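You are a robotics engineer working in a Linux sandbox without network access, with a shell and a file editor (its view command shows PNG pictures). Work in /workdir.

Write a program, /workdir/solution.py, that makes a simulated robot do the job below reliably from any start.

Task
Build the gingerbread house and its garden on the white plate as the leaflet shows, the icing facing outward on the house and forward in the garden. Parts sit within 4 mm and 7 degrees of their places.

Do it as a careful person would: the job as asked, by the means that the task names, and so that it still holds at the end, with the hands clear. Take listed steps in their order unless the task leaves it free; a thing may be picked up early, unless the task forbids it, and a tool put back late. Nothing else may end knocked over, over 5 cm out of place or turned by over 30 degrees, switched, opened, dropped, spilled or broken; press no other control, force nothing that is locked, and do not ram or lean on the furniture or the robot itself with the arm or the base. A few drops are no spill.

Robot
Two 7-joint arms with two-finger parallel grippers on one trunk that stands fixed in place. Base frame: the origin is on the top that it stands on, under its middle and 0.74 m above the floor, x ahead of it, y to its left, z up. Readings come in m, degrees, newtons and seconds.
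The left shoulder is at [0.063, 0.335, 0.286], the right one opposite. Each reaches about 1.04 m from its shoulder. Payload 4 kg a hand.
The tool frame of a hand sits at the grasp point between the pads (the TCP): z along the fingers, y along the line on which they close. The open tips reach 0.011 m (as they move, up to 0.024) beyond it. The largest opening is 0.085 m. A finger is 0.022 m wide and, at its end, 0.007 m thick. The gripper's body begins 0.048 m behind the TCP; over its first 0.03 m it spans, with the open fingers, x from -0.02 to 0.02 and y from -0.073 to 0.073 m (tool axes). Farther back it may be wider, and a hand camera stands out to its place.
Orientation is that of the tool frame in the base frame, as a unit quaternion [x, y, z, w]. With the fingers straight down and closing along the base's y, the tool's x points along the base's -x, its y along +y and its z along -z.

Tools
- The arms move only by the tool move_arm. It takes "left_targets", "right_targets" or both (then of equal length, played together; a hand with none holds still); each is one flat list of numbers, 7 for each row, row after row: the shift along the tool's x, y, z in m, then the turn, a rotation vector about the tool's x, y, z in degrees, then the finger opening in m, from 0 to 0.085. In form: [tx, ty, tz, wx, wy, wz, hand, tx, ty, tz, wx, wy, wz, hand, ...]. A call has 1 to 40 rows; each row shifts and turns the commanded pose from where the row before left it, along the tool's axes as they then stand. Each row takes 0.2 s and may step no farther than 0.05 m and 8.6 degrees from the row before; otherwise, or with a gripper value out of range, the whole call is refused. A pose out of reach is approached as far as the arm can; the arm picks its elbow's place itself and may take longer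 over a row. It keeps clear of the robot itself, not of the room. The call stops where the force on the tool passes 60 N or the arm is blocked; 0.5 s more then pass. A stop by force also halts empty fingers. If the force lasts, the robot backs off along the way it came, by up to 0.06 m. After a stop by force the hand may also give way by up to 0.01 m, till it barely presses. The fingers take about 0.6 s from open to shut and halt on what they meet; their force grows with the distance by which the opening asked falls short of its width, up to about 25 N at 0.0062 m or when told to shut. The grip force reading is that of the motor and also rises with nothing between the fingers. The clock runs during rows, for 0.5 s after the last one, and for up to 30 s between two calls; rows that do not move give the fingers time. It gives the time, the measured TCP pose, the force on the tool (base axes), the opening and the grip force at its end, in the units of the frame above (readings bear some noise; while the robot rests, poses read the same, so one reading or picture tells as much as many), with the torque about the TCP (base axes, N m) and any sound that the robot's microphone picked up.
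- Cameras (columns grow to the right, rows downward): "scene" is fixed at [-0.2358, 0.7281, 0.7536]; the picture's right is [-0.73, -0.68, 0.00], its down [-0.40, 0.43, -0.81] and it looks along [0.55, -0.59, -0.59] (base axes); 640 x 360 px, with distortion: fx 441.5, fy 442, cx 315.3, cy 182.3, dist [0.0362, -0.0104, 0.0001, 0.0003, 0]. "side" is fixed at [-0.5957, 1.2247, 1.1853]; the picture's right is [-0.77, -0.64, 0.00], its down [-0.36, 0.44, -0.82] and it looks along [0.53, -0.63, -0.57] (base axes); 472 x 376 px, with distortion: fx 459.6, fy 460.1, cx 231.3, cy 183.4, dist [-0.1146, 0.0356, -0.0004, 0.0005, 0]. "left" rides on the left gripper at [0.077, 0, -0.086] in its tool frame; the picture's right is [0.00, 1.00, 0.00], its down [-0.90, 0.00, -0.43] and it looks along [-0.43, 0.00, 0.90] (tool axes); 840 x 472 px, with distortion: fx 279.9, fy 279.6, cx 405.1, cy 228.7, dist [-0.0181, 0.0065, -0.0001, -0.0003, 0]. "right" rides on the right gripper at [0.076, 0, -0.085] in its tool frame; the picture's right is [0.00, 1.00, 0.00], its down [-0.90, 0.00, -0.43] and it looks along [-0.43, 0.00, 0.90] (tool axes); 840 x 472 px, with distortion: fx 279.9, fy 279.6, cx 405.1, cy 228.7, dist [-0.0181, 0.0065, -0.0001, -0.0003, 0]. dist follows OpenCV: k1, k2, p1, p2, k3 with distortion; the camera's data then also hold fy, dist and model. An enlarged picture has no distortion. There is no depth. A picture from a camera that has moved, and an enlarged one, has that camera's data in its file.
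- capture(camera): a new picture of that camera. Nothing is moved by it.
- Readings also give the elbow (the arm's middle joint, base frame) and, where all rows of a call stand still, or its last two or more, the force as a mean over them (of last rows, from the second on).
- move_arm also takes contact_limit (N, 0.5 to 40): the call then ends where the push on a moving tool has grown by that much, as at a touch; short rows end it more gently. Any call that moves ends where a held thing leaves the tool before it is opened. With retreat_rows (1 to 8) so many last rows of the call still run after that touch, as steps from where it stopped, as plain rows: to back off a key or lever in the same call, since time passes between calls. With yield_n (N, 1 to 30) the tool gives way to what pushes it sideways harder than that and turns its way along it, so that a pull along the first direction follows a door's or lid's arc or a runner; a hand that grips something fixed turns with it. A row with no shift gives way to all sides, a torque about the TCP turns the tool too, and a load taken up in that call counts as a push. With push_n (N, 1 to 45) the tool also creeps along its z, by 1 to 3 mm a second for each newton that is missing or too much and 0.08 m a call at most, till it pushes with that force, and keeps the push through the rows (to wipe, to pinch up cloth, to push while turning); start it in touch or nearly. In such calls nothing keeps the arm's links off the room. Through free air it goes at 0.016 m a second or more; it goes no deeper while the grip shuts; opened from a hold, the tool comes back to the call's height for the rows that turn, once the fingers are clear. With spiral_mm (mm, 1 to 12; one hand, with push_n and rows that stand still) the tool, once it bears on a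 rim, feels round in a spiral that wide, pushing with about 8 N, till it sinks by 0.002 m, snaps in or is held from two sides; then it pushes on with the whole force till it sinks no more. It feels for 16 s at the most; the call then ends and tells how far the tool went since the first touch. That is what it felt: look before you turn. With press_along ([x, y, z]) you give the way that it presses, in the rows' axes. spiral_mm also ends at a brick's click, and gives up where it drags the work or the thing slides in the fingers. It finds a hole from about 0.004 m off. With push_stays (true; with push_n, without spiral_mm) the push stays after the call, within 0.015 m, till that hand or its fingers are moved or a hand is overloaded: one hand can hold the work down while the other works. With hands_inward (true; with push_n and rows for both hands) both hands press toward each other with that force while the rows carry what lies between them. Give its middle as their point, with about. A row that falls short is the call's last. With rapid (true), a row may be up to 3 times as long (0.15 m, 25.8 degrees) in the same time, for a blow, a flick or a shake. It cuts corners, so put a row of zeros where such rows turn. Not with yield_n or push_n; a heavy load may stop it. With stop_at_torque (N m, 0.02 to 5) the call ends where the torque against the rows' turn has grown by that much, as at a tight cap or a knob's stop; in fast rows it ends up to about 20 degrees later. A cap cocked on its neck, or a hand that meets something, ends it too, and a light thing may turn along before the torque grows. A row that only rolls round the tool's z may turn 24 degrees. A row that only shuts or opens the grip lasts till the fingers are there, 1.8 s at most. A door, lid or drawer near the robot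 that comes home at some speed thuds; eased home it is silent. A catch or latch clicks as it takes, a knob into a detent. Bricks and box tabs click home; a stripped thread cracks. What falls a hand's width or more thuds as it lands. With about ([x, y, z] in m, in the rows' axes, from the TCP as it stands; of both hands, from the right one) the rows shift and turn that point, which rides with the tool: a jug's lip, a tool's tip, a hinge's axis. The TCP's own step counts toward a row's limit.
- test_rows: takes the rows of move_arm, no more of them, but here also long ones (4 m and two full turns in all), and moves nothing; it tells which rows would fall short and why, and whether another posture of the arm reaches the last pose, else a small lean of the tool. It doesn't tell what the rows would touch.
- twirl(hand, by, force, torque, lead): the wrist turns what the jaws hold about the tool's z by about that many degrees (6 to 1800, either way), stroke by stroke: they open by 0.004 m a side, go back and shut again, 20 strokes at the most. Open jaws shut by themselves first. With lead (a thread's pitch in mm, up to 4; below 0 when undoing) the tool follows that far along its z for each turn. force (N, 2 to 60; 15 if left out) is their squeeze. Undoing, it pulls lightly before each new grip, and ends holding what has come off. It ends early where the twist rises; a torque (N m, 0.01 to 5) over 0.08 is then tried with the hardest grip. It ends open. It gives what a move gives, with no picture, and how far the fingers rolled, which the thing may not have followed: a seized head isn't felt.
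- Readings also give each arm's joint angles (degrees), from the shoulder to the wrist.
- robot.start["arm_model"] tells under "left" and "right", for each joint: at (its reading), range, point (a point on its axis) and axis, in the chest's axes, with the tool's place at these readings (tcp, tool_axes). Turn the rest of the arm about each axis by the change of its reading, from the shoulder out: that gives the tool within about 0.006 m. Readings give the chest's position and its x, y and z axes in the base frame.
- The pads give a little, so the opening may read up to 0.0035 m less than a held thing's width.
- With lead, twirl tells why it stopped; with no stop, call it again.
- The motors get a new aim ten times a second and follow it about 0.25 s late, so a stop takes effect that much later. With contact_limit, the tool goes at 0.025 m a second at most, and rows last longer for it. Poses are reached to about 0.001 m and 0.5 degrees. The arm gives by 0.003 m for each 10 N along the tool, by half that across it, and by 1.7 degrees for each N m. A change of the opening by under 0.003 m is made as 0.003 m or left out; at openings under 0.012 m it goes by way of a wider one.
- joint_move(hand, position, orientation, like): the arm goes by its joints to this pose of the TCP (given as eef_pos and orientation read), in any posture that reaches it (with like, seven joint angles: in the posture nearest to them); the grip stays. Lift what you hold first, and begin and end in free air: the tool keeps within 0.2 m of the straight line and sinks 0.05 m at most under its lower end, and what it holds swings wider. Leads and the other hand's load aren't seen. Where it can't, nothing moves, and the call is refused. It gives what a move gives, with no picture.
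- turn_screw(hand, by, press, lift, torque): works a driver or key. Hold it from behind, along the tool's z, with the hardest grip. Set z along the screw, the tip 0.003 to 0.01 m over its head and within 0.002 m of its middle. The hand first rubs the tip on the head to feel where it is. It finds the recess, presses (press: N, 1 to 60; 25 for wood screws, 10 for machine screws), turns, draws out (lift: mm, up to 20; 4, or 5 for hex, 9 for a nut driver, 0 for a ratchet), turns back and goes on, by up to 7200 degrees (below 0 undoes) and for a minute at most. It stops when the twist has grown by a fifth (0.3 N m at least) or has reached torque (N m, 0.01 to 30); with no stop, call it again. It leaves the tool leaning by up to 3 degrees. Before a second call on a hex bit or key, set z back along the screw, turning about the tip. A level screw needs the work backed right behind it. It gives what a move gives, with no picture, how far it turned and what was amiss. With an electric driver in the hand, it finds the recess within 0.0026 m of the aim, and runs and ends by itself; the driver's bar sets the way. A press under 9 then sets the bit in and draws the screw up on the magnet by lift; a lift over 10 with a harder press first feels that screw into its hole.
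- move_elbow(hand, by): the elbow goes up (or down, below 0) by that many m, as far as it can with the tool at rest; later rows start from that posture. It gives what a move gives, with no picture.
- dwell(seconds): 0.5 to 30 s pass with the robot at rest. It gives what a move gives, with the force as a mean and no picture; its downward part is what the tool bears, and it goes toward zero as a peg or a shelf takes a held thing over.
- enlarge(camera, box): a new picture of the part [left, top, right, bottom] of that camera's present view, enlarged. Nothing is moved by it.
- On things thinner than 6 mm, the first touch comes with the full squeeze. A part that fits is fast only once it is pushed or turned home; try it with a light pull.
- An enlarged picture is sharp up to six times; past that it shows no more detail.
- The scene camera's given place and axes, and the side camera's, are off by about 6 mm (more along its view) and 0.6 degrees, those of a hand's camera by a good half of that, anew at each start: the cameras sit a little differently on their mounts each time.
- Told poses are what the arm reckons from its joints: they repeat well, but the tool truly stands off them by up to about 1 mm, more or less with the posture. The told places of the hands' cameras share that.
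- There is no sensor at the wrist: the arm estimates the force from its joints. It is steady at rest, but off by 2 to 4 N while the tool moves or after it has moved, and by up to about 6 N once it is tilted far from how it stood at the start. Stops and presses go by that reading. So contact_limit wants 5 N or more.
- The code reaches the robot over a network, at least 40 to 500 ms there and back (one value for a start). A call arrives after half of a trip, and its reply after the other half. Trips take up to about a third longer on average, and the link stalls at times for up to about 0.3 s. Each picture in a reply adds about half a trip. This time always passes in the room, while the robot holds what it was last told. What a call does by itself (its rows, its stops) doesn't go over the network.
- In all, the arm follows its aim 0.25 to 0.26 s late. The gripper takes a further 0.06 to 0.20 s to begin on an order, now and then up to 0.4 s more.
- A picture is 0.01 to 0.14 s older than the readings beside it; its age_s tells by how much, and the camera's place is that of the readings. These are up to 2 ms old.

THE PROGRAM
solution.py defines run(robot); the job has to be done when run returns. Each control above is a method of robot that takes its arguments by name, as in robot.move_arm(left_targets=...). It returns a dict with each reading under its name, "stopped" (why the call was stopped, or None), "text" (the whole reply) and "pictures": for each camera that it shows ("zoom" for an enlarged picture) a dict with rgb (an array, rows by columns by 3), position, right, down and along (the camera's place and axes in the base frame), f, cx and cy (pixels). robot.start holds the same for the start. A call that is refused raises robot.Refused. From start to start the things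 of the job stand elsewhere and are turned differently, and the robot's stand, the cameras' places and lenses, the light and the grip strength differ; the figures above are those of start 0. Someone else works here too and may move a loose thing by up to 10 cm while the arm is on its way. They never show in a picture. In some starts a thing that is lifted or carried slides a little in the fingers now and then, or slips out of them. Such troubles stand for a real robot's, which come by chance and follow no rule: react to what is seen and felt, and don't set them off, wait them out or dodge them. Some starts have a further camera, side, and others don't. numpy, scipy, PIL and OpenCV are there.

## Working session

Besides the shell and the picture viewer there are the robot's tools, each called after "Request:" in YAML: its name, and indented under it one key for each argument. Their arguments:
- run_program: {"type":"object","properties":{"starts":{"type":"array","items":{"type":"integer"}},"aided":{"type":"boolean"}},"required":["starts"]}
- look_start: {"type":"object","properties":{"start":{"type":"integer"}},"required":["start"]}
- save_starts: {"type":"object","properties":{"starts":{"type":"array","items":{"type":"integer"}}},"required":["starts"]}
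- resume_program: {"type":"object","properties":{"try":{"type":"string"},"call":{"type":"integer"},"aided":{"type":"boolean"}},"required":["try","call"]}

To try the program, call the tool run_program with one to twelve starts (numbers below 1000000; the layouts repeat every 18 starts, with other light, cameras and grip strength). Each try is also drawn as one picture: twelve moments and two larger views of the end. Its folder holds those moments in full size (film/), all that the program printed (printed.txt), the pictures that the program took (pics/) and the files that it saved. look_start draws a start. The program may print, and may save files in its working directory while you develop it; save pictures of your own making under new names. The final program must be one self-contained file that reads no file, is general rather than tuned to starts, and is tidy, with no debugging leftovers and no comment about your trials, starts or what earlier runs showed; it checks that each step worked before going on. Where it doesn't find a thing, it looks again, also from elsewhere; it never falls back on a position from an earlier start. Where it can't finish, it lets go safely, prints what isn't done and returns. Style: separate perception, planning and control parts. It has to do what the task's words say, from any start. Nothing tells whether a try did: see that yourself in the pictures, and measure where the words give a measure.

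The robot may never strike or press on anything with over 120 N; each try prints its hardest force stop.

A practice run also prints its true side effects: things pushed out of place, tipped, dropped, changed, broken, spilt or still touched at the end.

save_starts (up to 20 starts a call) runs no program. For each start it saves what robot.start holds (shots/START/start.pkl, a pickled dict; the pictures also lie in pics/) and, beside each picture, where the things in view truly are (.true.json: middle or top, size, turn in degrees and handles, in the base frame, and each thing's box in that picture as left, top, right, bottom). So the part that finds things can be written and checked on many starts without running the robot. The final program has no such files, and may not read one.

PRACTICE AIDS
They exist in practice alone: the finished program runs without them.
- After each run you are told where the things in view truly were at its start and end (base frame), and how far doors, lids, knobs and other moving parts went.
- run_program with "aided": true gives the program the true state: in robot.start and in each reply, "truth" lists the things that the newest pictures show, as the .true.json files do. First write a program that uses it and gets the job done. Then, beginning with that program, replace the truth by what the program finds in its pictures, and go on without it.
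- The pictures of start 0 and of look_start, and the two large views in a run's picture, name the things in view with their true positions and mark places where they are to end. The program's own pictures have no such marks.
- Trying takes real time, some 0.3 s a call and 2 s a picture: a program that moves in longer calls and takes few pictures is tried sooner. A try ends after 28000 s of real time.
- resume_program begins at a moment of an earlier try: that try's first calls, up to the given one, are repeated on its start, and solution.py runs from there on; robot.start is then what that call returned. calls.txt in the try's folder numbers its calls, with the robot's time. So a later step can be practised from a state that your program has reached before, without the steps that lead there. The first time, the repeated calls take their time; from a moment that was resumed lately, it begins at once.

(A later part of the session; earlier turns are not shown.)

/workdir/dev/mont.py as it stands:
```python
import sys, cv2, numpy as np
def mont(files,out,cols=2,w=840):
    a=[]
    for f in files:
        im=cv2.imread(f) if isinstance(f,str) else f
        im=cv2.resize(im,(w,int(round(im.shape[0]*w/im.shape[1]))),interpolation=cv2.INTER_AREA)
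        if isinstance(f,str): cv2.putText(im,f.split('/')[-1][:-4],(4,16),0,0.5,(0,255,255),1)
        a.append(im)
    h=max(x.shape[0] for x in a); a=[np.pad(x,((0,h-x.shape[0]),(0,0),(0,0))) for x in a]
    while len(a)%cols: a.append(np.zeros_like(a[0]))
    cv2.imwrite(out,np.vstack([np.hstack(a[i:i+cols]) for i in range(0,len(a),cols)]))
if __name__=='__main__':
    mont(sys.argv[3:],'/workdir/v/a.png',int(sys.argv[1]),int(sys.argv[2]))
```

```bash
cd /workdir; for s in 154 149 156 152 153 157 159 160; do echo -n "$s: "; grep -E "==|room|TROUBLE" runs/038_start$s/log.txt | sed -n '/yellow/,$p' | sed -E 's/^\[[^]]*\] //; s/([0-9]\.[0-9])[0-9]+/\1/g' | tr '\n' '|' ; echo; done; sed -n '/== red lollipop/,$p' runs/038_start153/log.txt | grep -vE "plate q|^\S+ \S+ +> " | cut -c1-190 | head -90
```

```text
154: == yellow lollipop by left cost 1.0|room right 5.9 13.7|room left 3.2 11.0|room right 5.9 13.7|room left 3.2 11.0|== fence by left cost 3.3|== red lollipop by right cost 11.0|== fence by left cost 3.3|== fence by left cost 3.3|== gingerbread man by right cost 1.1|
149: == yellow lollipop by left cost 0.7|room right 5.0 5.2|room left 2.7 12.1|== fence by right cost 5.0|== red lollipop by left cost 5.2|== red lollipop by left cost 9.0|== fence by right cost 5.0|== fence by left cost 2.8|== gingerbread man by right cost 1.4|
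156: == yellow lollipop by left cost 1.4|room right 0.8 16.0|room left 100.0 100.0|== gingerbread man by right cost 0.8|== red lollipop by left cost 15.5|== red lollipop by left cost 8.5|TROUBLE the red lollipop slipped out of the fingers|== red lollipop by left cost 13.0|== gingerbread man by right cost 0.8|== fence by left cost 2.8|== fence by left cost 3.3|
152: == yellow lollipop by left cost 1.9|room right 1.2 9.7|room left 100.0 100.0|== gingerbread man by right cost 1.3|== red lollipop by left cost 9.8|== gingerbread man by right cost 1.3|== fence by left cost 3.6|== fence by left cost 3.7|
153: == yellow lollipop by left cost 0.2|room right 2.9 11.2|room left 2.8 3.9|== fence by left cost 2.8|== red lollipop by right cost 3.9|== red lollipop by right cost 8.3|TROUBLE the red lollipop is not seen in the fingers|TROUBLE the red lollipop does not go into its place|TROUBLE the red lollipop slipped out of the fingers|TROUBLE no red lollipop was found|== red lollipop by right cost 9.5|== red lollipop by right cost 8.2|TROUBLE the red lollipop is not seen in the fingers|
157: == yellow lollipop by left cost 1.7|room right 6.3 10.5|room left 3.0 6.3|== fence by left cost 3.1|== red lollipop by right cost 5.9|== red lollipop by right cost 10.8|== fence by left cost 3.1|== fence by left cost 4.0|== gingerbread man by right cost 1.0|
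159: == yellow lollipop by right cost 1.6|room right 0.5 12.4|room left 100.0 100.0|== gingerbread man by right cost 0.6|== red lollipop by left cost 12.9|== red lollipop by left cost 8.2|== gingerbread man by right cost 0.6|== fence by left cost 2.9|== fence by right cost 3.5|
160: == yellow lollipop by left cost 0.3|room right 1.4 6.1|room left 100.0 100.0|== gingerbread man by right cost 1.4|== red lollipop by left cost 6.2|== red lollipop by left cost 11.0|== gingerbread man by right cost 1.4|== fence by left cost 2.5|== fence by right cost 3.1|
[ 901 c533] == red lollipop by right cost 3.9
[ 939 c538]    > k152_pick
[ 939 c538]   pick look q 0.89 n 121 [-0.06 -0.86 -0.48  0.07  0.   -0.01]
[ 942 c540]    > k153_pick
[ 942 c540]   pick look q 0.89 n 121 [ 0.02 -0.19 -0.02 -0.08  0.    0.01]
[ 945 c542]   at grasp [ 0.1   0.16  0.02 -0.    0.03 -0.06]
[ 946 c543]    grip 24.8 -> 24.4 0.0 N
[ 948 c544]    grip 23.5 -> 23.7 0.0 N
[ 949 c545]    grip 22.9 -> 23.1 1.8 N
[ 951 c546]    grip 22.5 -> 23.1 0.9 N
[ 953 c547]    grip 22.5 -> 23.1 2.5 N
[ 957 c549]   lifted gap 23.1 force 1.8
[ 971 c557] STATE 10
[ 975 c561]    > k154_view
[ 979 c563]    > k155_view
[ 982 c565]    > k156_view
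[ 982 c565]    again red lollipop q 0.90 [-0.19  0.26 -1.11  0.05  0.   -0.01]
[ 982 c565]    again red lollipop q 0.86 [ 0.03 -0.56  0.03  0.11  0.   -0.02]
[ 982 c565]    > k157_clutter
[ 982 c565] == red lollipop by right cost 8.3
[ 992 c569]    > k158_pick
[ 992 c569]   pick look q 0.82 n 121 [ 0.06  0.41  0.42  0.04  0.   -0.01]
[ 994 c571]    > k159_pick
[ 994 c571]   pick look q 0.84 n 121 [-0.03  0.14 -0.19 -0.11  0.    0.02]
[ 997 c573]   at grasp [-0.01  0.23  0.07  0.22 -0.36  0.01]
[ 999 c574]    grip 24.8 -> 24.8 0.0 N
[1001 c575]    grip 23.9 -> 24.1 0.0 N
[1002 c576]    grip 23.2 -> 23.1 1.2 N
[1004 c577]    grip 22.5 -> 23.1 2.6 N
[1008 c579]   lifted gap 23.1 force 2.1
[1020 c584]   watcher True [0.1  0.18 0.16]
[1020 c586]    part q 0.72 [(91, 118), (15, 30)] [ 4.54  0.23 -0.72 -0.32 -0.07 -0.05] from seat [  5.03  -0.33 149.09  -0.56   0.02  -0.24]
[1025 c590]    part q 0.54 [(88, 118), (33, 106)] [ 0.12  0.3  -1.28  0.16 -0.45 -0.12] from seat [-0.15 -0.08 26.67  0.3  -0.22  0.14]
[1030 c594]    part q 0.53 [(84, 118), (35, 105)] [ 0.24 -0.3   0.28 -0.01 -0.12 -0.21] from seat [ 0.1   0.08 15.2  -0.12 -0.05 -0.07]
[1032 c595]     h 12.5 lag -0.0 push 0.9 [-0.04  0.14 -0.   -0.12 -0.05 -0.07] F [-0.8  1.2  3.2] g 23.1/3.0
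[1032 c596]     h 9.9 lag 0.6 push -0.1 [-0.3   0.25  0.6  -0.12 -0.05 -0.07] F [-1.   0.7  3.1] g 23.1/2.5
[1034 c597]     h 7.9 lag 1.5 push 2.3 [ 0.54 -0.41  1.53 -0.1  -0.15 -0.06] F [-0.8  1.3  5.5] g 23.1/2.1
[1034 c599]    part q 0.56 [(81, 109), (34, 95)] [-0.57  0.58  1.42  1.02  0.63 -0.22] from seat [-0.14  0.49 10.86  0.94  0.48 -0.25]
[1034 c599]   enter rise 3.0 far 3.1
[1036 c603]    part q 0.52 [(81, 118), (36, 105)] [-0.63  0.44  1.78  0.39  0.6  -0.16] from seat [-0.26  0.27 16.07  0.61  0.25 -0.22]
[1038 c604]     h 12.5 lag -0.1 push 1.3 [-0.41 -0.29 -0.1   0.01  0.13 -0.22] F [-1.2  0.9  2.1] g 23.1/2.0
[1039 c605]     h 9.9 lag 0.5 push 1.6 [ 0.59 -0.14  0.55  0.04 -0.02 -0.24] F [-1.4  1.8  3.7] g 23.1/2.5
[1040 c606]     h 7.9 lag 1.3 push 3.2 [ 0.31 -0.25  1.35  0.04 -0.02 -0.24] F [-1.1  1.8  5.3] g 22.7/2.3
[1040 c608]    part q 0.57 [(81, 106), (35, 97)] [ 0.04  0.3   1.86  0.09  0.31 -0.02] from seat [ 0.28  0.07 11.4   0.11  0.28 -0.26]
[1040 c608]   enter rise 3.2 far 3.3
[1046 c613]   watcher True [0.   0.29 0.16]
[1046 c614]    part q 0.44 [(79, 119), (37, 106), (25, 95)] [-0.12  0.21  2.22 -0.04  0.6  -0.02] from seat [-0.12 -0.1  16.52 -0.08  0.61  0.24]
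[1048 c615]     h 12.5 lag 0.2 push -0.3 [ 0.28 -0.08  0.21 -0.35  0.08  0.22] F [-1.3  0.3  2.2] g 23.1/2.2
[1049 c616]     h 9.9 lag 0.7 push 1.8 [ 0.38  0.53  0.77  0.16 -0.08  0.29] F [-0.5  0.9  4. ] g 23.1/1.9
[1049 c618]    part q 0.63 [(86, 112), (40, 89)] [-0.19 -0.38  0.75 -0.    1.98 -0.27] from seat [ 0.22  0.1  11.18  0.16  1.89  0.  ]
[1049 c618]   enter rise 3.5 far 4.1
[1052 c622]    part q 0.52 [(80, 120), (35, 101)] [-0.02 -0.56  0.58 -0.1   2.59 -0.21] from seat [-0.26 -0.13 14.76  0.16  2.52  0.12]
[1053 c625]    part q 0.55 [(84, 120), (39, 102)] [-0.66 -0.07  0.24 -0.53  2.58 -0.13] from seat [-0.42  0.06 14.85 -0.26  2.84 -0.04]
[1056 c626]     h 12.5 lag -0.2 push 0.5 [-0.32 -0.12 -0.25  0.18  0.1  -0.08] F [-0.9  0.   2.7] g 23.1/2.3
[1056 c627]     h 9.9 lag 1.1 push 2.5 [-0.05  0.49  1.12  0.21 -0.05 -0.09] F [-0.7  0.9  5.2] g 22.7/2.8
[1056 c629]    part q 0.48 [(76, 119), (30, 101)] [ 0.22 -0.11  1.32  0.35  1.94 -0.27] from seat [-0.02  0.27 12.19  0.54  1.87 -0.33]
[1056 c629]   enter rise 4.4 far 4.9
[1059 c633]    part q 0.48 [(71, 121), (37, 105)] [ 0.68  0.84  1.86  1.12  1.2  -0.27] from seat [ 0.6   0.45 17.    0.9   1.08 -0.57]
[1061 c636]    part q 0.44 [(71, 121), (32, 111)] [ 0.63 -0.77 -0.47 -0.5   2.02 -0.15] from seat [-0.14 -0.66 14.11 -0.58  2.   -0.12]
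[1062 c639]    part q 0.40 [(62, 121), (32, 113)] [-0.59  0.29  0.99 -0.02  2.64  0.01] from seat [-1.1   0.43 15.52 -0.29  2.75 -0.12]
[1064 c640]     h 12.5 lag 0.8 push 2.5 [-0.02  0.26  0.89  0.14 -0.2  -0.06] F [-1.5  2.   5.2] g 23.1/2.5
[1065 c641]     h 9.9 lag 0.9 push -0.2 [ 0.43 -0.31  0.99  0.14 -0.2  -0.06] F [-0.9  2.4  5. ] g 22.7/2.4
[1066 c642]     h 7.9 lag 0.3 push -0.0 [-0.59 -0.35  0.3   0.11 -0.04 -0.05] F [-2.   1.2  5.2] g 22.7/2.7
[1066 c644]    part q 0.32 [(52, 121), (25, 119)] [0.12 1.41 6.88 0.65 2.22 0.1 ] from seat [-0.17  0.6  14.81  0.73  2.15  0.02]
[1066 c644]   enter rise 7.2 far 7.4
[1074 c650]   watcher True [0.04 0.13 0.22]
[1074 c651]    part q 0.25 [(50, 121), (31, 118), (8, 111)] [-0.32  0.67  1.24  1.42  1.65 -0.22] from seat [ 0.04  1.44 15.45  1.45  1.84 -0.27]
[1074 c651] TROUBLE the red lollipop is not seen in the fingers
[1081 c656] REFUSED joint_move it found no way there; nothing moved {'position': array([0.22, 0.11, 0.36]), 'like': array([94.07, 30.85,  0.  , 71.44, 39.2 , 99.14, 64.04])}
[1081 c657] REFUSED joint_move it found no way there; nothing moved {'position': array([0.22, 0.11, 0.36]), 'like': array([94.07, 30.85,  0.  , 71.44, 39.2 , 99.14, 64.04])}
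[1081 c658] REFUSED joint_move it found no way there; nothing moved {'position': array([0.22, 0.11, 0.36]), 'like': array([94.07, 30.85,  0.  , 71.44, 39.2 , 99.14, 64.04])}
[1104 c668] plate [274.24   9.21  15.59] -82.06 0.9487870619946092
[1124 c674]   watcher True [0.18 0.1  0.16]
[1124 c676]    part q 0.78 [(89, 119), (36, 42)] [-23.08  -1.89   0.95  -1.58   5.75  -0.12] from seat [-23.08  -2.14 151.04  -1.73   5.78  -0.18]
[1133 c679]   watcher True [0.15 0.25 0.16]
[1133 c681]    part q 0.85 [(101, 120), (30, 35)] [ 5.   -0.01 -0.15  0.19 -2.97 -0.06] from seat [  5.25  -0.38 150.78   0.22  -2.74  -0.41]
[1139 c685]    part q 0.58 [(82, 121), (39, 88)] [ 0.3  -0.19 -1.4  -0.37 -5.87 -0.17] from seat [-0.11 -0.37 26.33 -0.48 -5.81 -0.18]
[1143 c690]    part q 0.57 [(77, 121), (40, 85)] [ 0.06  0.19 -0.11 -0.12  0.39 -0.09] from seat [ 0.2  -0.04 14.48 -0.05  0.29 -0.11]
[1145 c691]     h 12.5 lag -0.0 push 0.2 [ 0.16  0.06 -0.11 -0.05  0.29 -0.11] F [-0.7  0.5  4. ] g 23.1/2.3
[1146 c692]     h 9.9 lag 1.2 push 2.8 [ 0.62 -0.03  1.19 -0.22 -0.17 -0.13] F [-1.   0.9  6.8] g 23.1/2.3
[1146 c694]    part q 0.55 [(73, 113), (32, 77)] [-0.16  0.09  0.46  0.43 -0.07 -0.  ] from seat [ 0.43  0.31 11.4   0.19 -0.24 -0.09]
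[1146 c694]   enter rise 3.6 far 3.7
[1148 c698]    part q 0.56 [(80, 121), (36, 87)] [ 0.48  0.33  0.87  0.61 -0.44 -0.02] from seat [ 0.18  0.35 15.28  0.55 -0.16 -0.1 ]
[1150 c699]     h 12.5 lag 0.1 push 2.2 [-0.05 -0.11  0.11  0.02  0.1  -0.21] F [-0.7  1.   4. ] g 22.7/2.7
[1151 c700]     h 9.9 lag 1.0 push 2.5 [ 0.08  0.33  1.04  0.1  -0.04 -0.07] F [-1.2  1.3  6.5] g 23.1/2.6
[1151 c702]    part q 0.61 [(77, 113), (38, 75)] [-0.21 -0.2   0.49 -0.15 -0.19 -0.02] from seat [ 0.18  0.09 11.32 -0.06 -0.24 -0.09]
[1151 c702]   enter rise 3.5 far 3.6
[1157 c707]   watcher True [0.   0.29 0.16]
[1157 c708]    part q 0.50 [(80, 121), (33, 85), (26, 71)] [ 0.33  0.37  1.    0.25 -0.23 -0.03] from seat [ 0.48  0.01 16.04  0.25 -0.28 -0.17]
[1158 c709]     h 12.5 lag -0.1 push -0.0 [ 0.06 -0.17 -0.12 -0.17 -0.06  0.3 ] F [-1.1  1.   2.7] g 22.7/1.6
```

```bash
cd /workdir/runs/038_start153; grep -E "> k1(6[0-9]|7[0-9])" log.txt | tr '\n' ' '; python3 /workdir/dev/mont.py 2 900 k164_put.jpg k165_put.jpg k166_put.jpg k167_put.jpg k172_put.jpg k174_put.jpg
```

```text
[1020 c586]    > k160_put [1020 c586]    > k161_put [1025 c590]    > k162_put [1025 c590]    > k163_put [1030 c594]    > k164_put [1030 c594]    > k165_put [1034 c599]    > k166_put [1034 c599]    > k167_put [1036 c603]    > k168_put [1036 c603]    > k169_put [1040 c608]    > k170_put [1040 c608]    > k171_put [1046 c614]    > k172_put [1046 c614]    > k173_put [1046 c614]    > k174_put [1049 c618]    > k175_put [1049 c618]    > k176_put [1052 c622]    > k177_put [1052 c622]    > k178_put [1053 c625]    > k179_put 
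```

View /workdir/v/a.png

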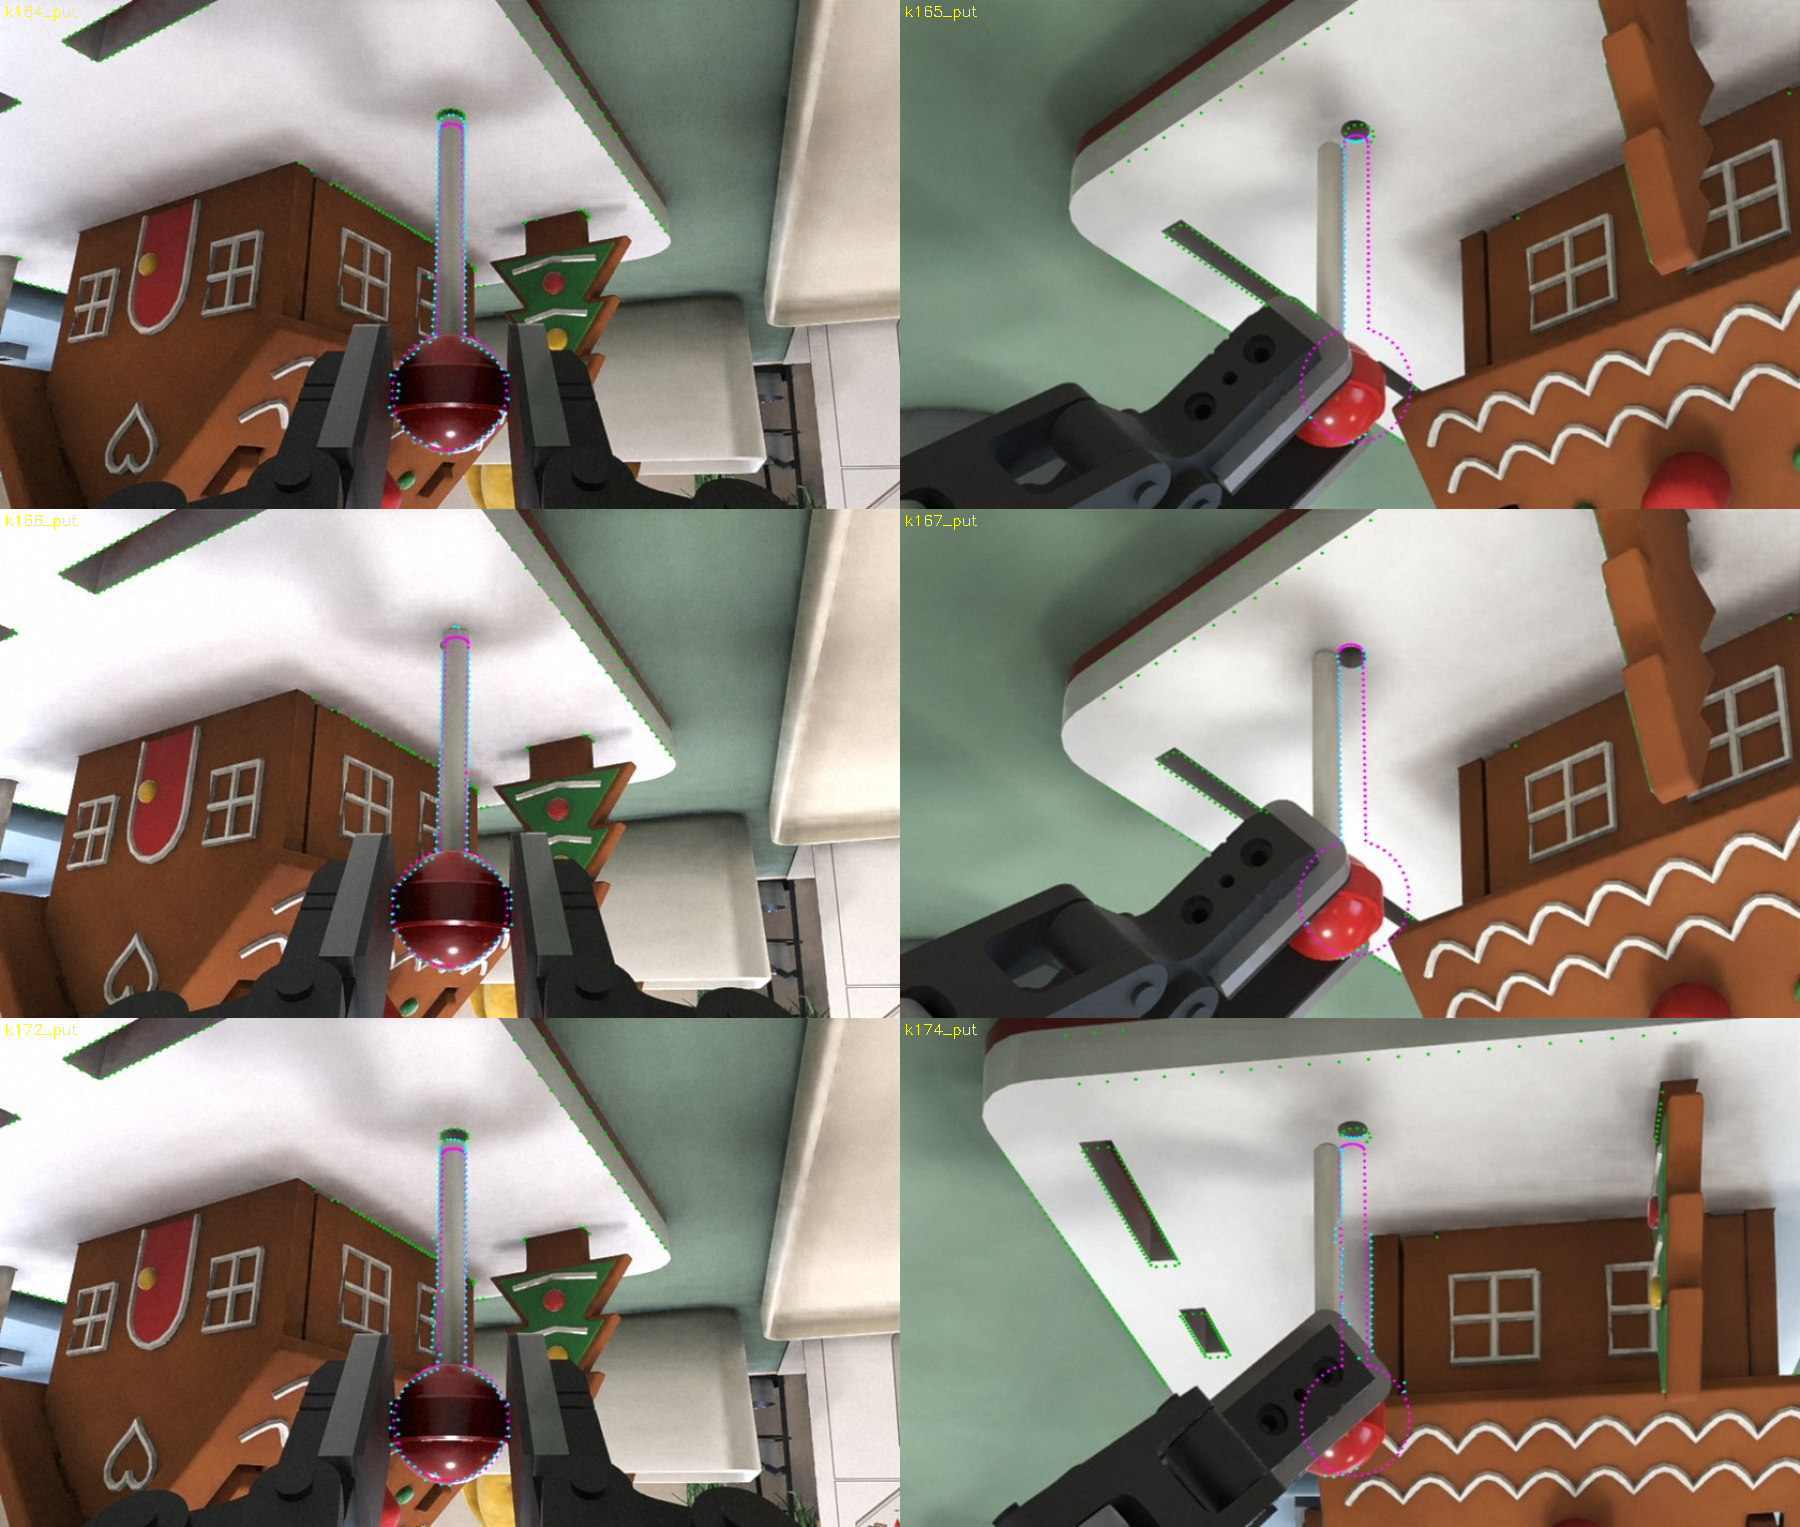

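```bash
cd /workdir/runs/038_start153; python3 /workdir/dev/mont.py 2 800 k160_put.jpg k161_put.jpg k162_put.jpg k163_put.jpg; cd ..; sed -n '/== red lollipop/,/== gingerbread/p' 038_start156/log.txt | grep -vE "plate q|> k" | cut -c1-170 | head -64
```

```text
[ 946 c558] == red lollipop by left cost 15.5
[ 986 c564]   pick look q 1.00 n 121 [ 0.17  0.14  1.13 -0.05  0.    0.01]
[ 988 c566]   pick look q 0.95 n 121 [-0.02  0.24 -0.17  0.14  0.   -0.02]
[ 991 c568]   at grasp [ 0.06 -0.28  0.26 -0.07  0.15 -0.14]
[ 993 c569]    grip 24.8 -> 24.8 0.0 N
[ 994 c570]    grip 23.9 -> 23.6 0.2 N
[ 996 c571]    grip 22.9 -> 23.2 1.4 N
[ 998 c572]    grip 22.6 -> 23.6 1.2 N
[1000 c573]    grip 22.6 -> 23.2 2.3 N
[1004 c575]   lifted gap 23.2 force 1.9
[1027 c584] STATE 10
[1041 c593]    again red lollipop q 0.81 [-0.01 -0.37  0.36  0.66  0.   -0.1 ]
[1041 c593]    again red lollipop q 0.84 [-0.13 -0.19 -0.92  0.   -0.   -0.  ]
[1041 c593] == red lollipop by left cost 8.5
[1054 c597]   pick look q 0.79 n 121 [ 0.2   0.84  1.39 -0.11 -0.    0.02]
[1056 c599]   pick look q 0.76 n 121 [-0.04 -0.17 -0.29 -0.06 -0.    0.01]
[1060 c601]   at grasp [ 0.26 -0.37  0.18 -0.    0.09  0.13]
[1061 c602]    grip 24.8 -> 25.1 0.1 N
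[1063 c603]    grip 24.2 -> 24.5 0.1 N
[1064 c604]    grip 23.6 -> 23.6 0.8 N
[1066 c605]    grip 22.9 -> 23.2 1.7 N
[1068 c606]    grip 22.6 -> 23.6 1.1 N
[1070 c607]    grip 22.6 -> 23.2 1.6 N
[1072 c608]    grip 22.6 -> 23.2 1.7 N
[1075 c610]   lifted gap 23.2 force 0.2
[1076 c611] TEXT heard: thud
[1076 c611] TROUBLE the red lollipop slipped out of the fingers
[1092 c620] plate [323.41 -40.48  16.03] -98.42 0.9946091644204852
[1113 c631]    found red lollipop [333.54 187.78  12.45] -27.41 q 0.96 True
[1129 c639]    again red lollipop q 0.86 [-0.22  0.09 -0.75  0.09 -0.   -0.01]
[1129 c639]    again red lollipop q 0.90 [ 0.02  0.53  0.03 -0.03 -0.    0.  ]
[1129 c639] staging 13.046902082283479 [10.7  11.12 11.21 11.31]
[1129 c639] == red lollipop by left cost 13.0
[1164 c643]   pick look q 0.92 n 121 [ 0.13 -0.65  0.84  0.03 -0.   -0.  ]
[1167 c645]   pick look q 0.80 n 121 [ 0.05  0.1   0.26  0.05  0.   -0.01]
[1170 c647]   at grasp [-0.2   0.12  0.77 -0.23 -0.01 -0.07]
[1172 c648]    grip 24.8 -> 24.8 0.0 N
[1173 c649]    grip 23.9 -> 24.5 1.2 N
[1175 c650]    grip 23.6 -> 24.5 1.3 N
[1177 c651]    grip 23.6 -> 24.5 1.8 N
[1179 c652]    grip 23.6 -> 24.5 0.6 N
[1180 c653]    grip 23.6 -> 24.5 1.5 N
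[1182 c654]    grip 23.6 -> 24.5 1.1 N
[1184 c655]    grip 23.6 -> 24.5 0.5 N
[1186 c656]    grip 23.6 -> 24.5 1.5 N
[1190 c658]   lifted gap 24.5 force 1.5
[1205 c663]   watcher True [ 0.23 -0.13  0.2 ]
[1205 c665]    part q 0.81 [(100, 120), (20, 29)] [0.57 1.06 0.19 1.73 0.9  0.17] from seat [  0.45   0.9  150.87   1.76   1.1    0.24]
[1211 c669]    part q 0.86 [(99, 121), (88, 96)] [-0.23 -0.21 -0.14 -0.41 -1.03 -1.62] from seat [ 0.86 -0.16 28.04 -0.34 -1.18 -1.62]
[1214 c673]    part q 0.84 [(97, 121), (87, 97)] [ 0.2   0.36  0.14  0.16 -0.35 -1.65] from seat [ 0.82 -0.49 14.74 -0.09 -0.37 -1.85]
[1216 c674]     h 12.5 lag 0.0 push -2.1 [ 0.3  -0.19 -0.02 -0.23  0.15  0.27] F [ 1.6  0.5 -2.3] g 24.5/1.2
[1217 c675]     h 9.9 lag 0.0 push 1.2 [-0.37  0.07 -0.02 -0.23  0.15  0.27] F [ 2.7  0.3 -1.1] g 24.5/2.1
[1218 c676]     h 7.9 lag 0.0 push 0.7 [-0.67  0.27 -0.02 -0.23  0.15  0.27] F [ 2.   2.2 -1.6] g 24.5/1.9
[1218 c678]    part q 0.83 [(87, 106), (70, 84)] [ 0.43 -0.14 -0.11  0.05 -0.32 -1.46] from seat [-0.13  0.17  7.83 -0.17 -0.18 -1.15]
[1218 c678]   enter rise -0.1 far 0.6
[1220 c679]     h 4.5 lag -0.1 push -0.0 [-0.34  0.29 -0.16 -0.22  0.14  0.31] F [ 2.9  1.6 -1.6] g 24.5/1.3
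[1220 c680]     h 0.6 lag -0.1 push 0.9 [ 0.13 -0.28 -0.12  0.22 -0.01 -0.16] F [ 1.6  0.6 -0.7] g 24.5/1.8
[1224 c684]    part q 0.81 [(77, 98), (78, 94)] [ 0.05 -0.4   0.77  0.11 -0.02 -1.1 ] from seat [-0.03 -0.48  0.51  0.11 -0.01 -1.11]
[1231 c687] STATE 11
[1231 c687] == gingerbread man by right cost 0.8
```

View /workdir/v/a.png

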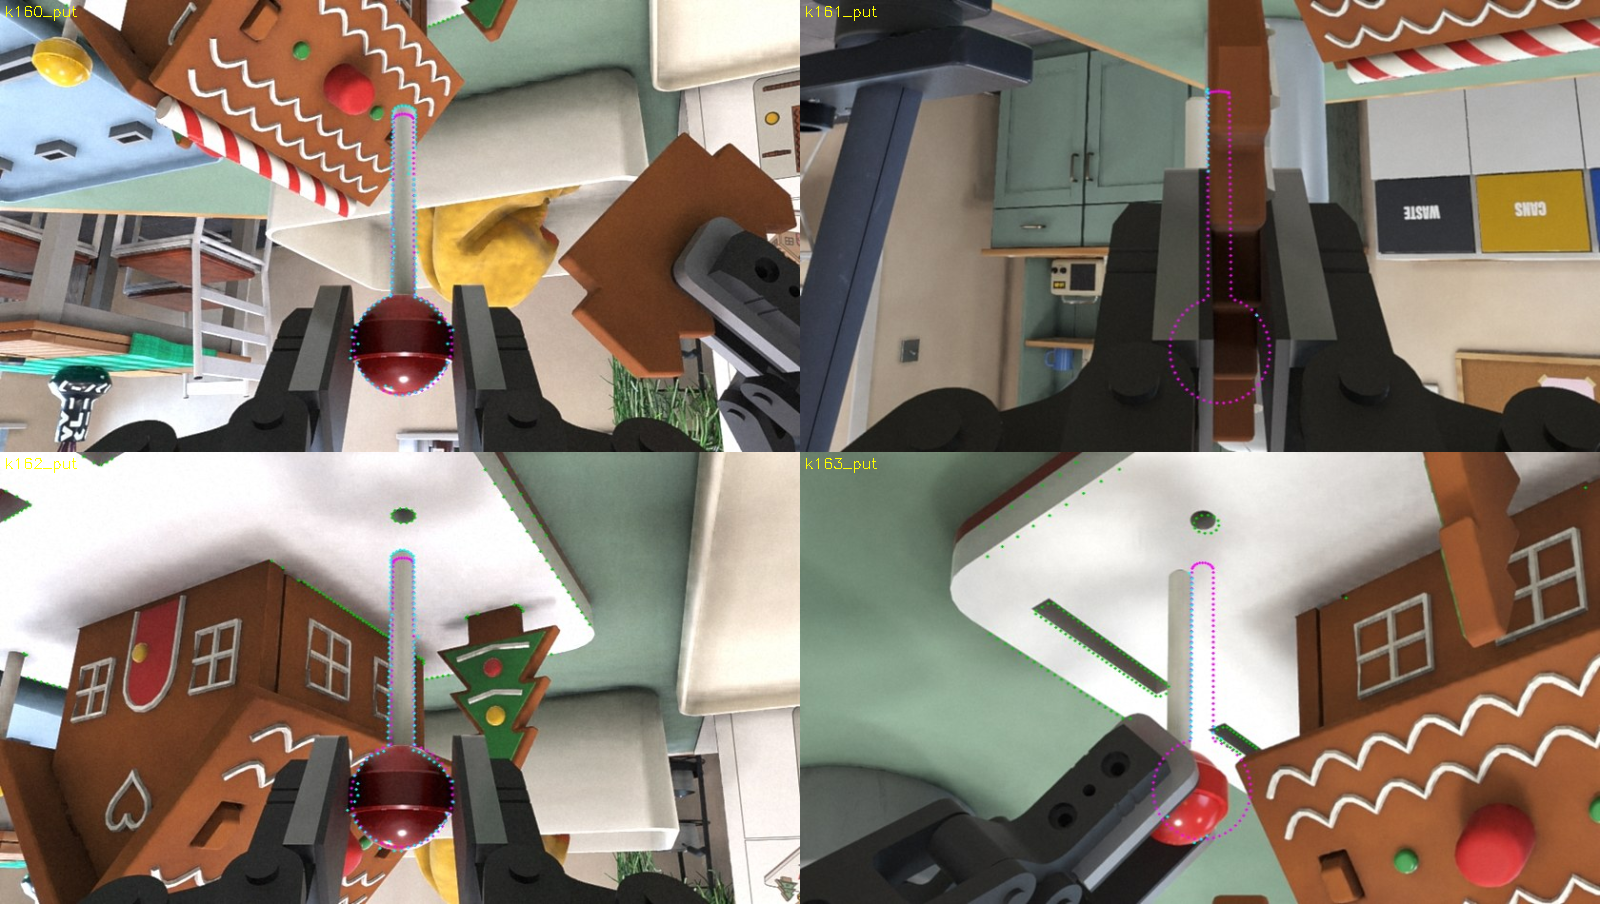

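```bash
cd /workdir; ls; wc -l src/*.py
```

```text
dev
pics
runs
shots
solution.py
src
src_018
src_024
src_025
src_026
src_027
src_033
src_034
src_036
src_037
src_v1
start0
v
   134 src/s1_geometry.py
   287 src/s2_kit.py
   468 src/s3_perception.py
   485 src/s4_planning.py
   192 src/s5_control.py
   607 src/s6_job.py
  2173 total
```

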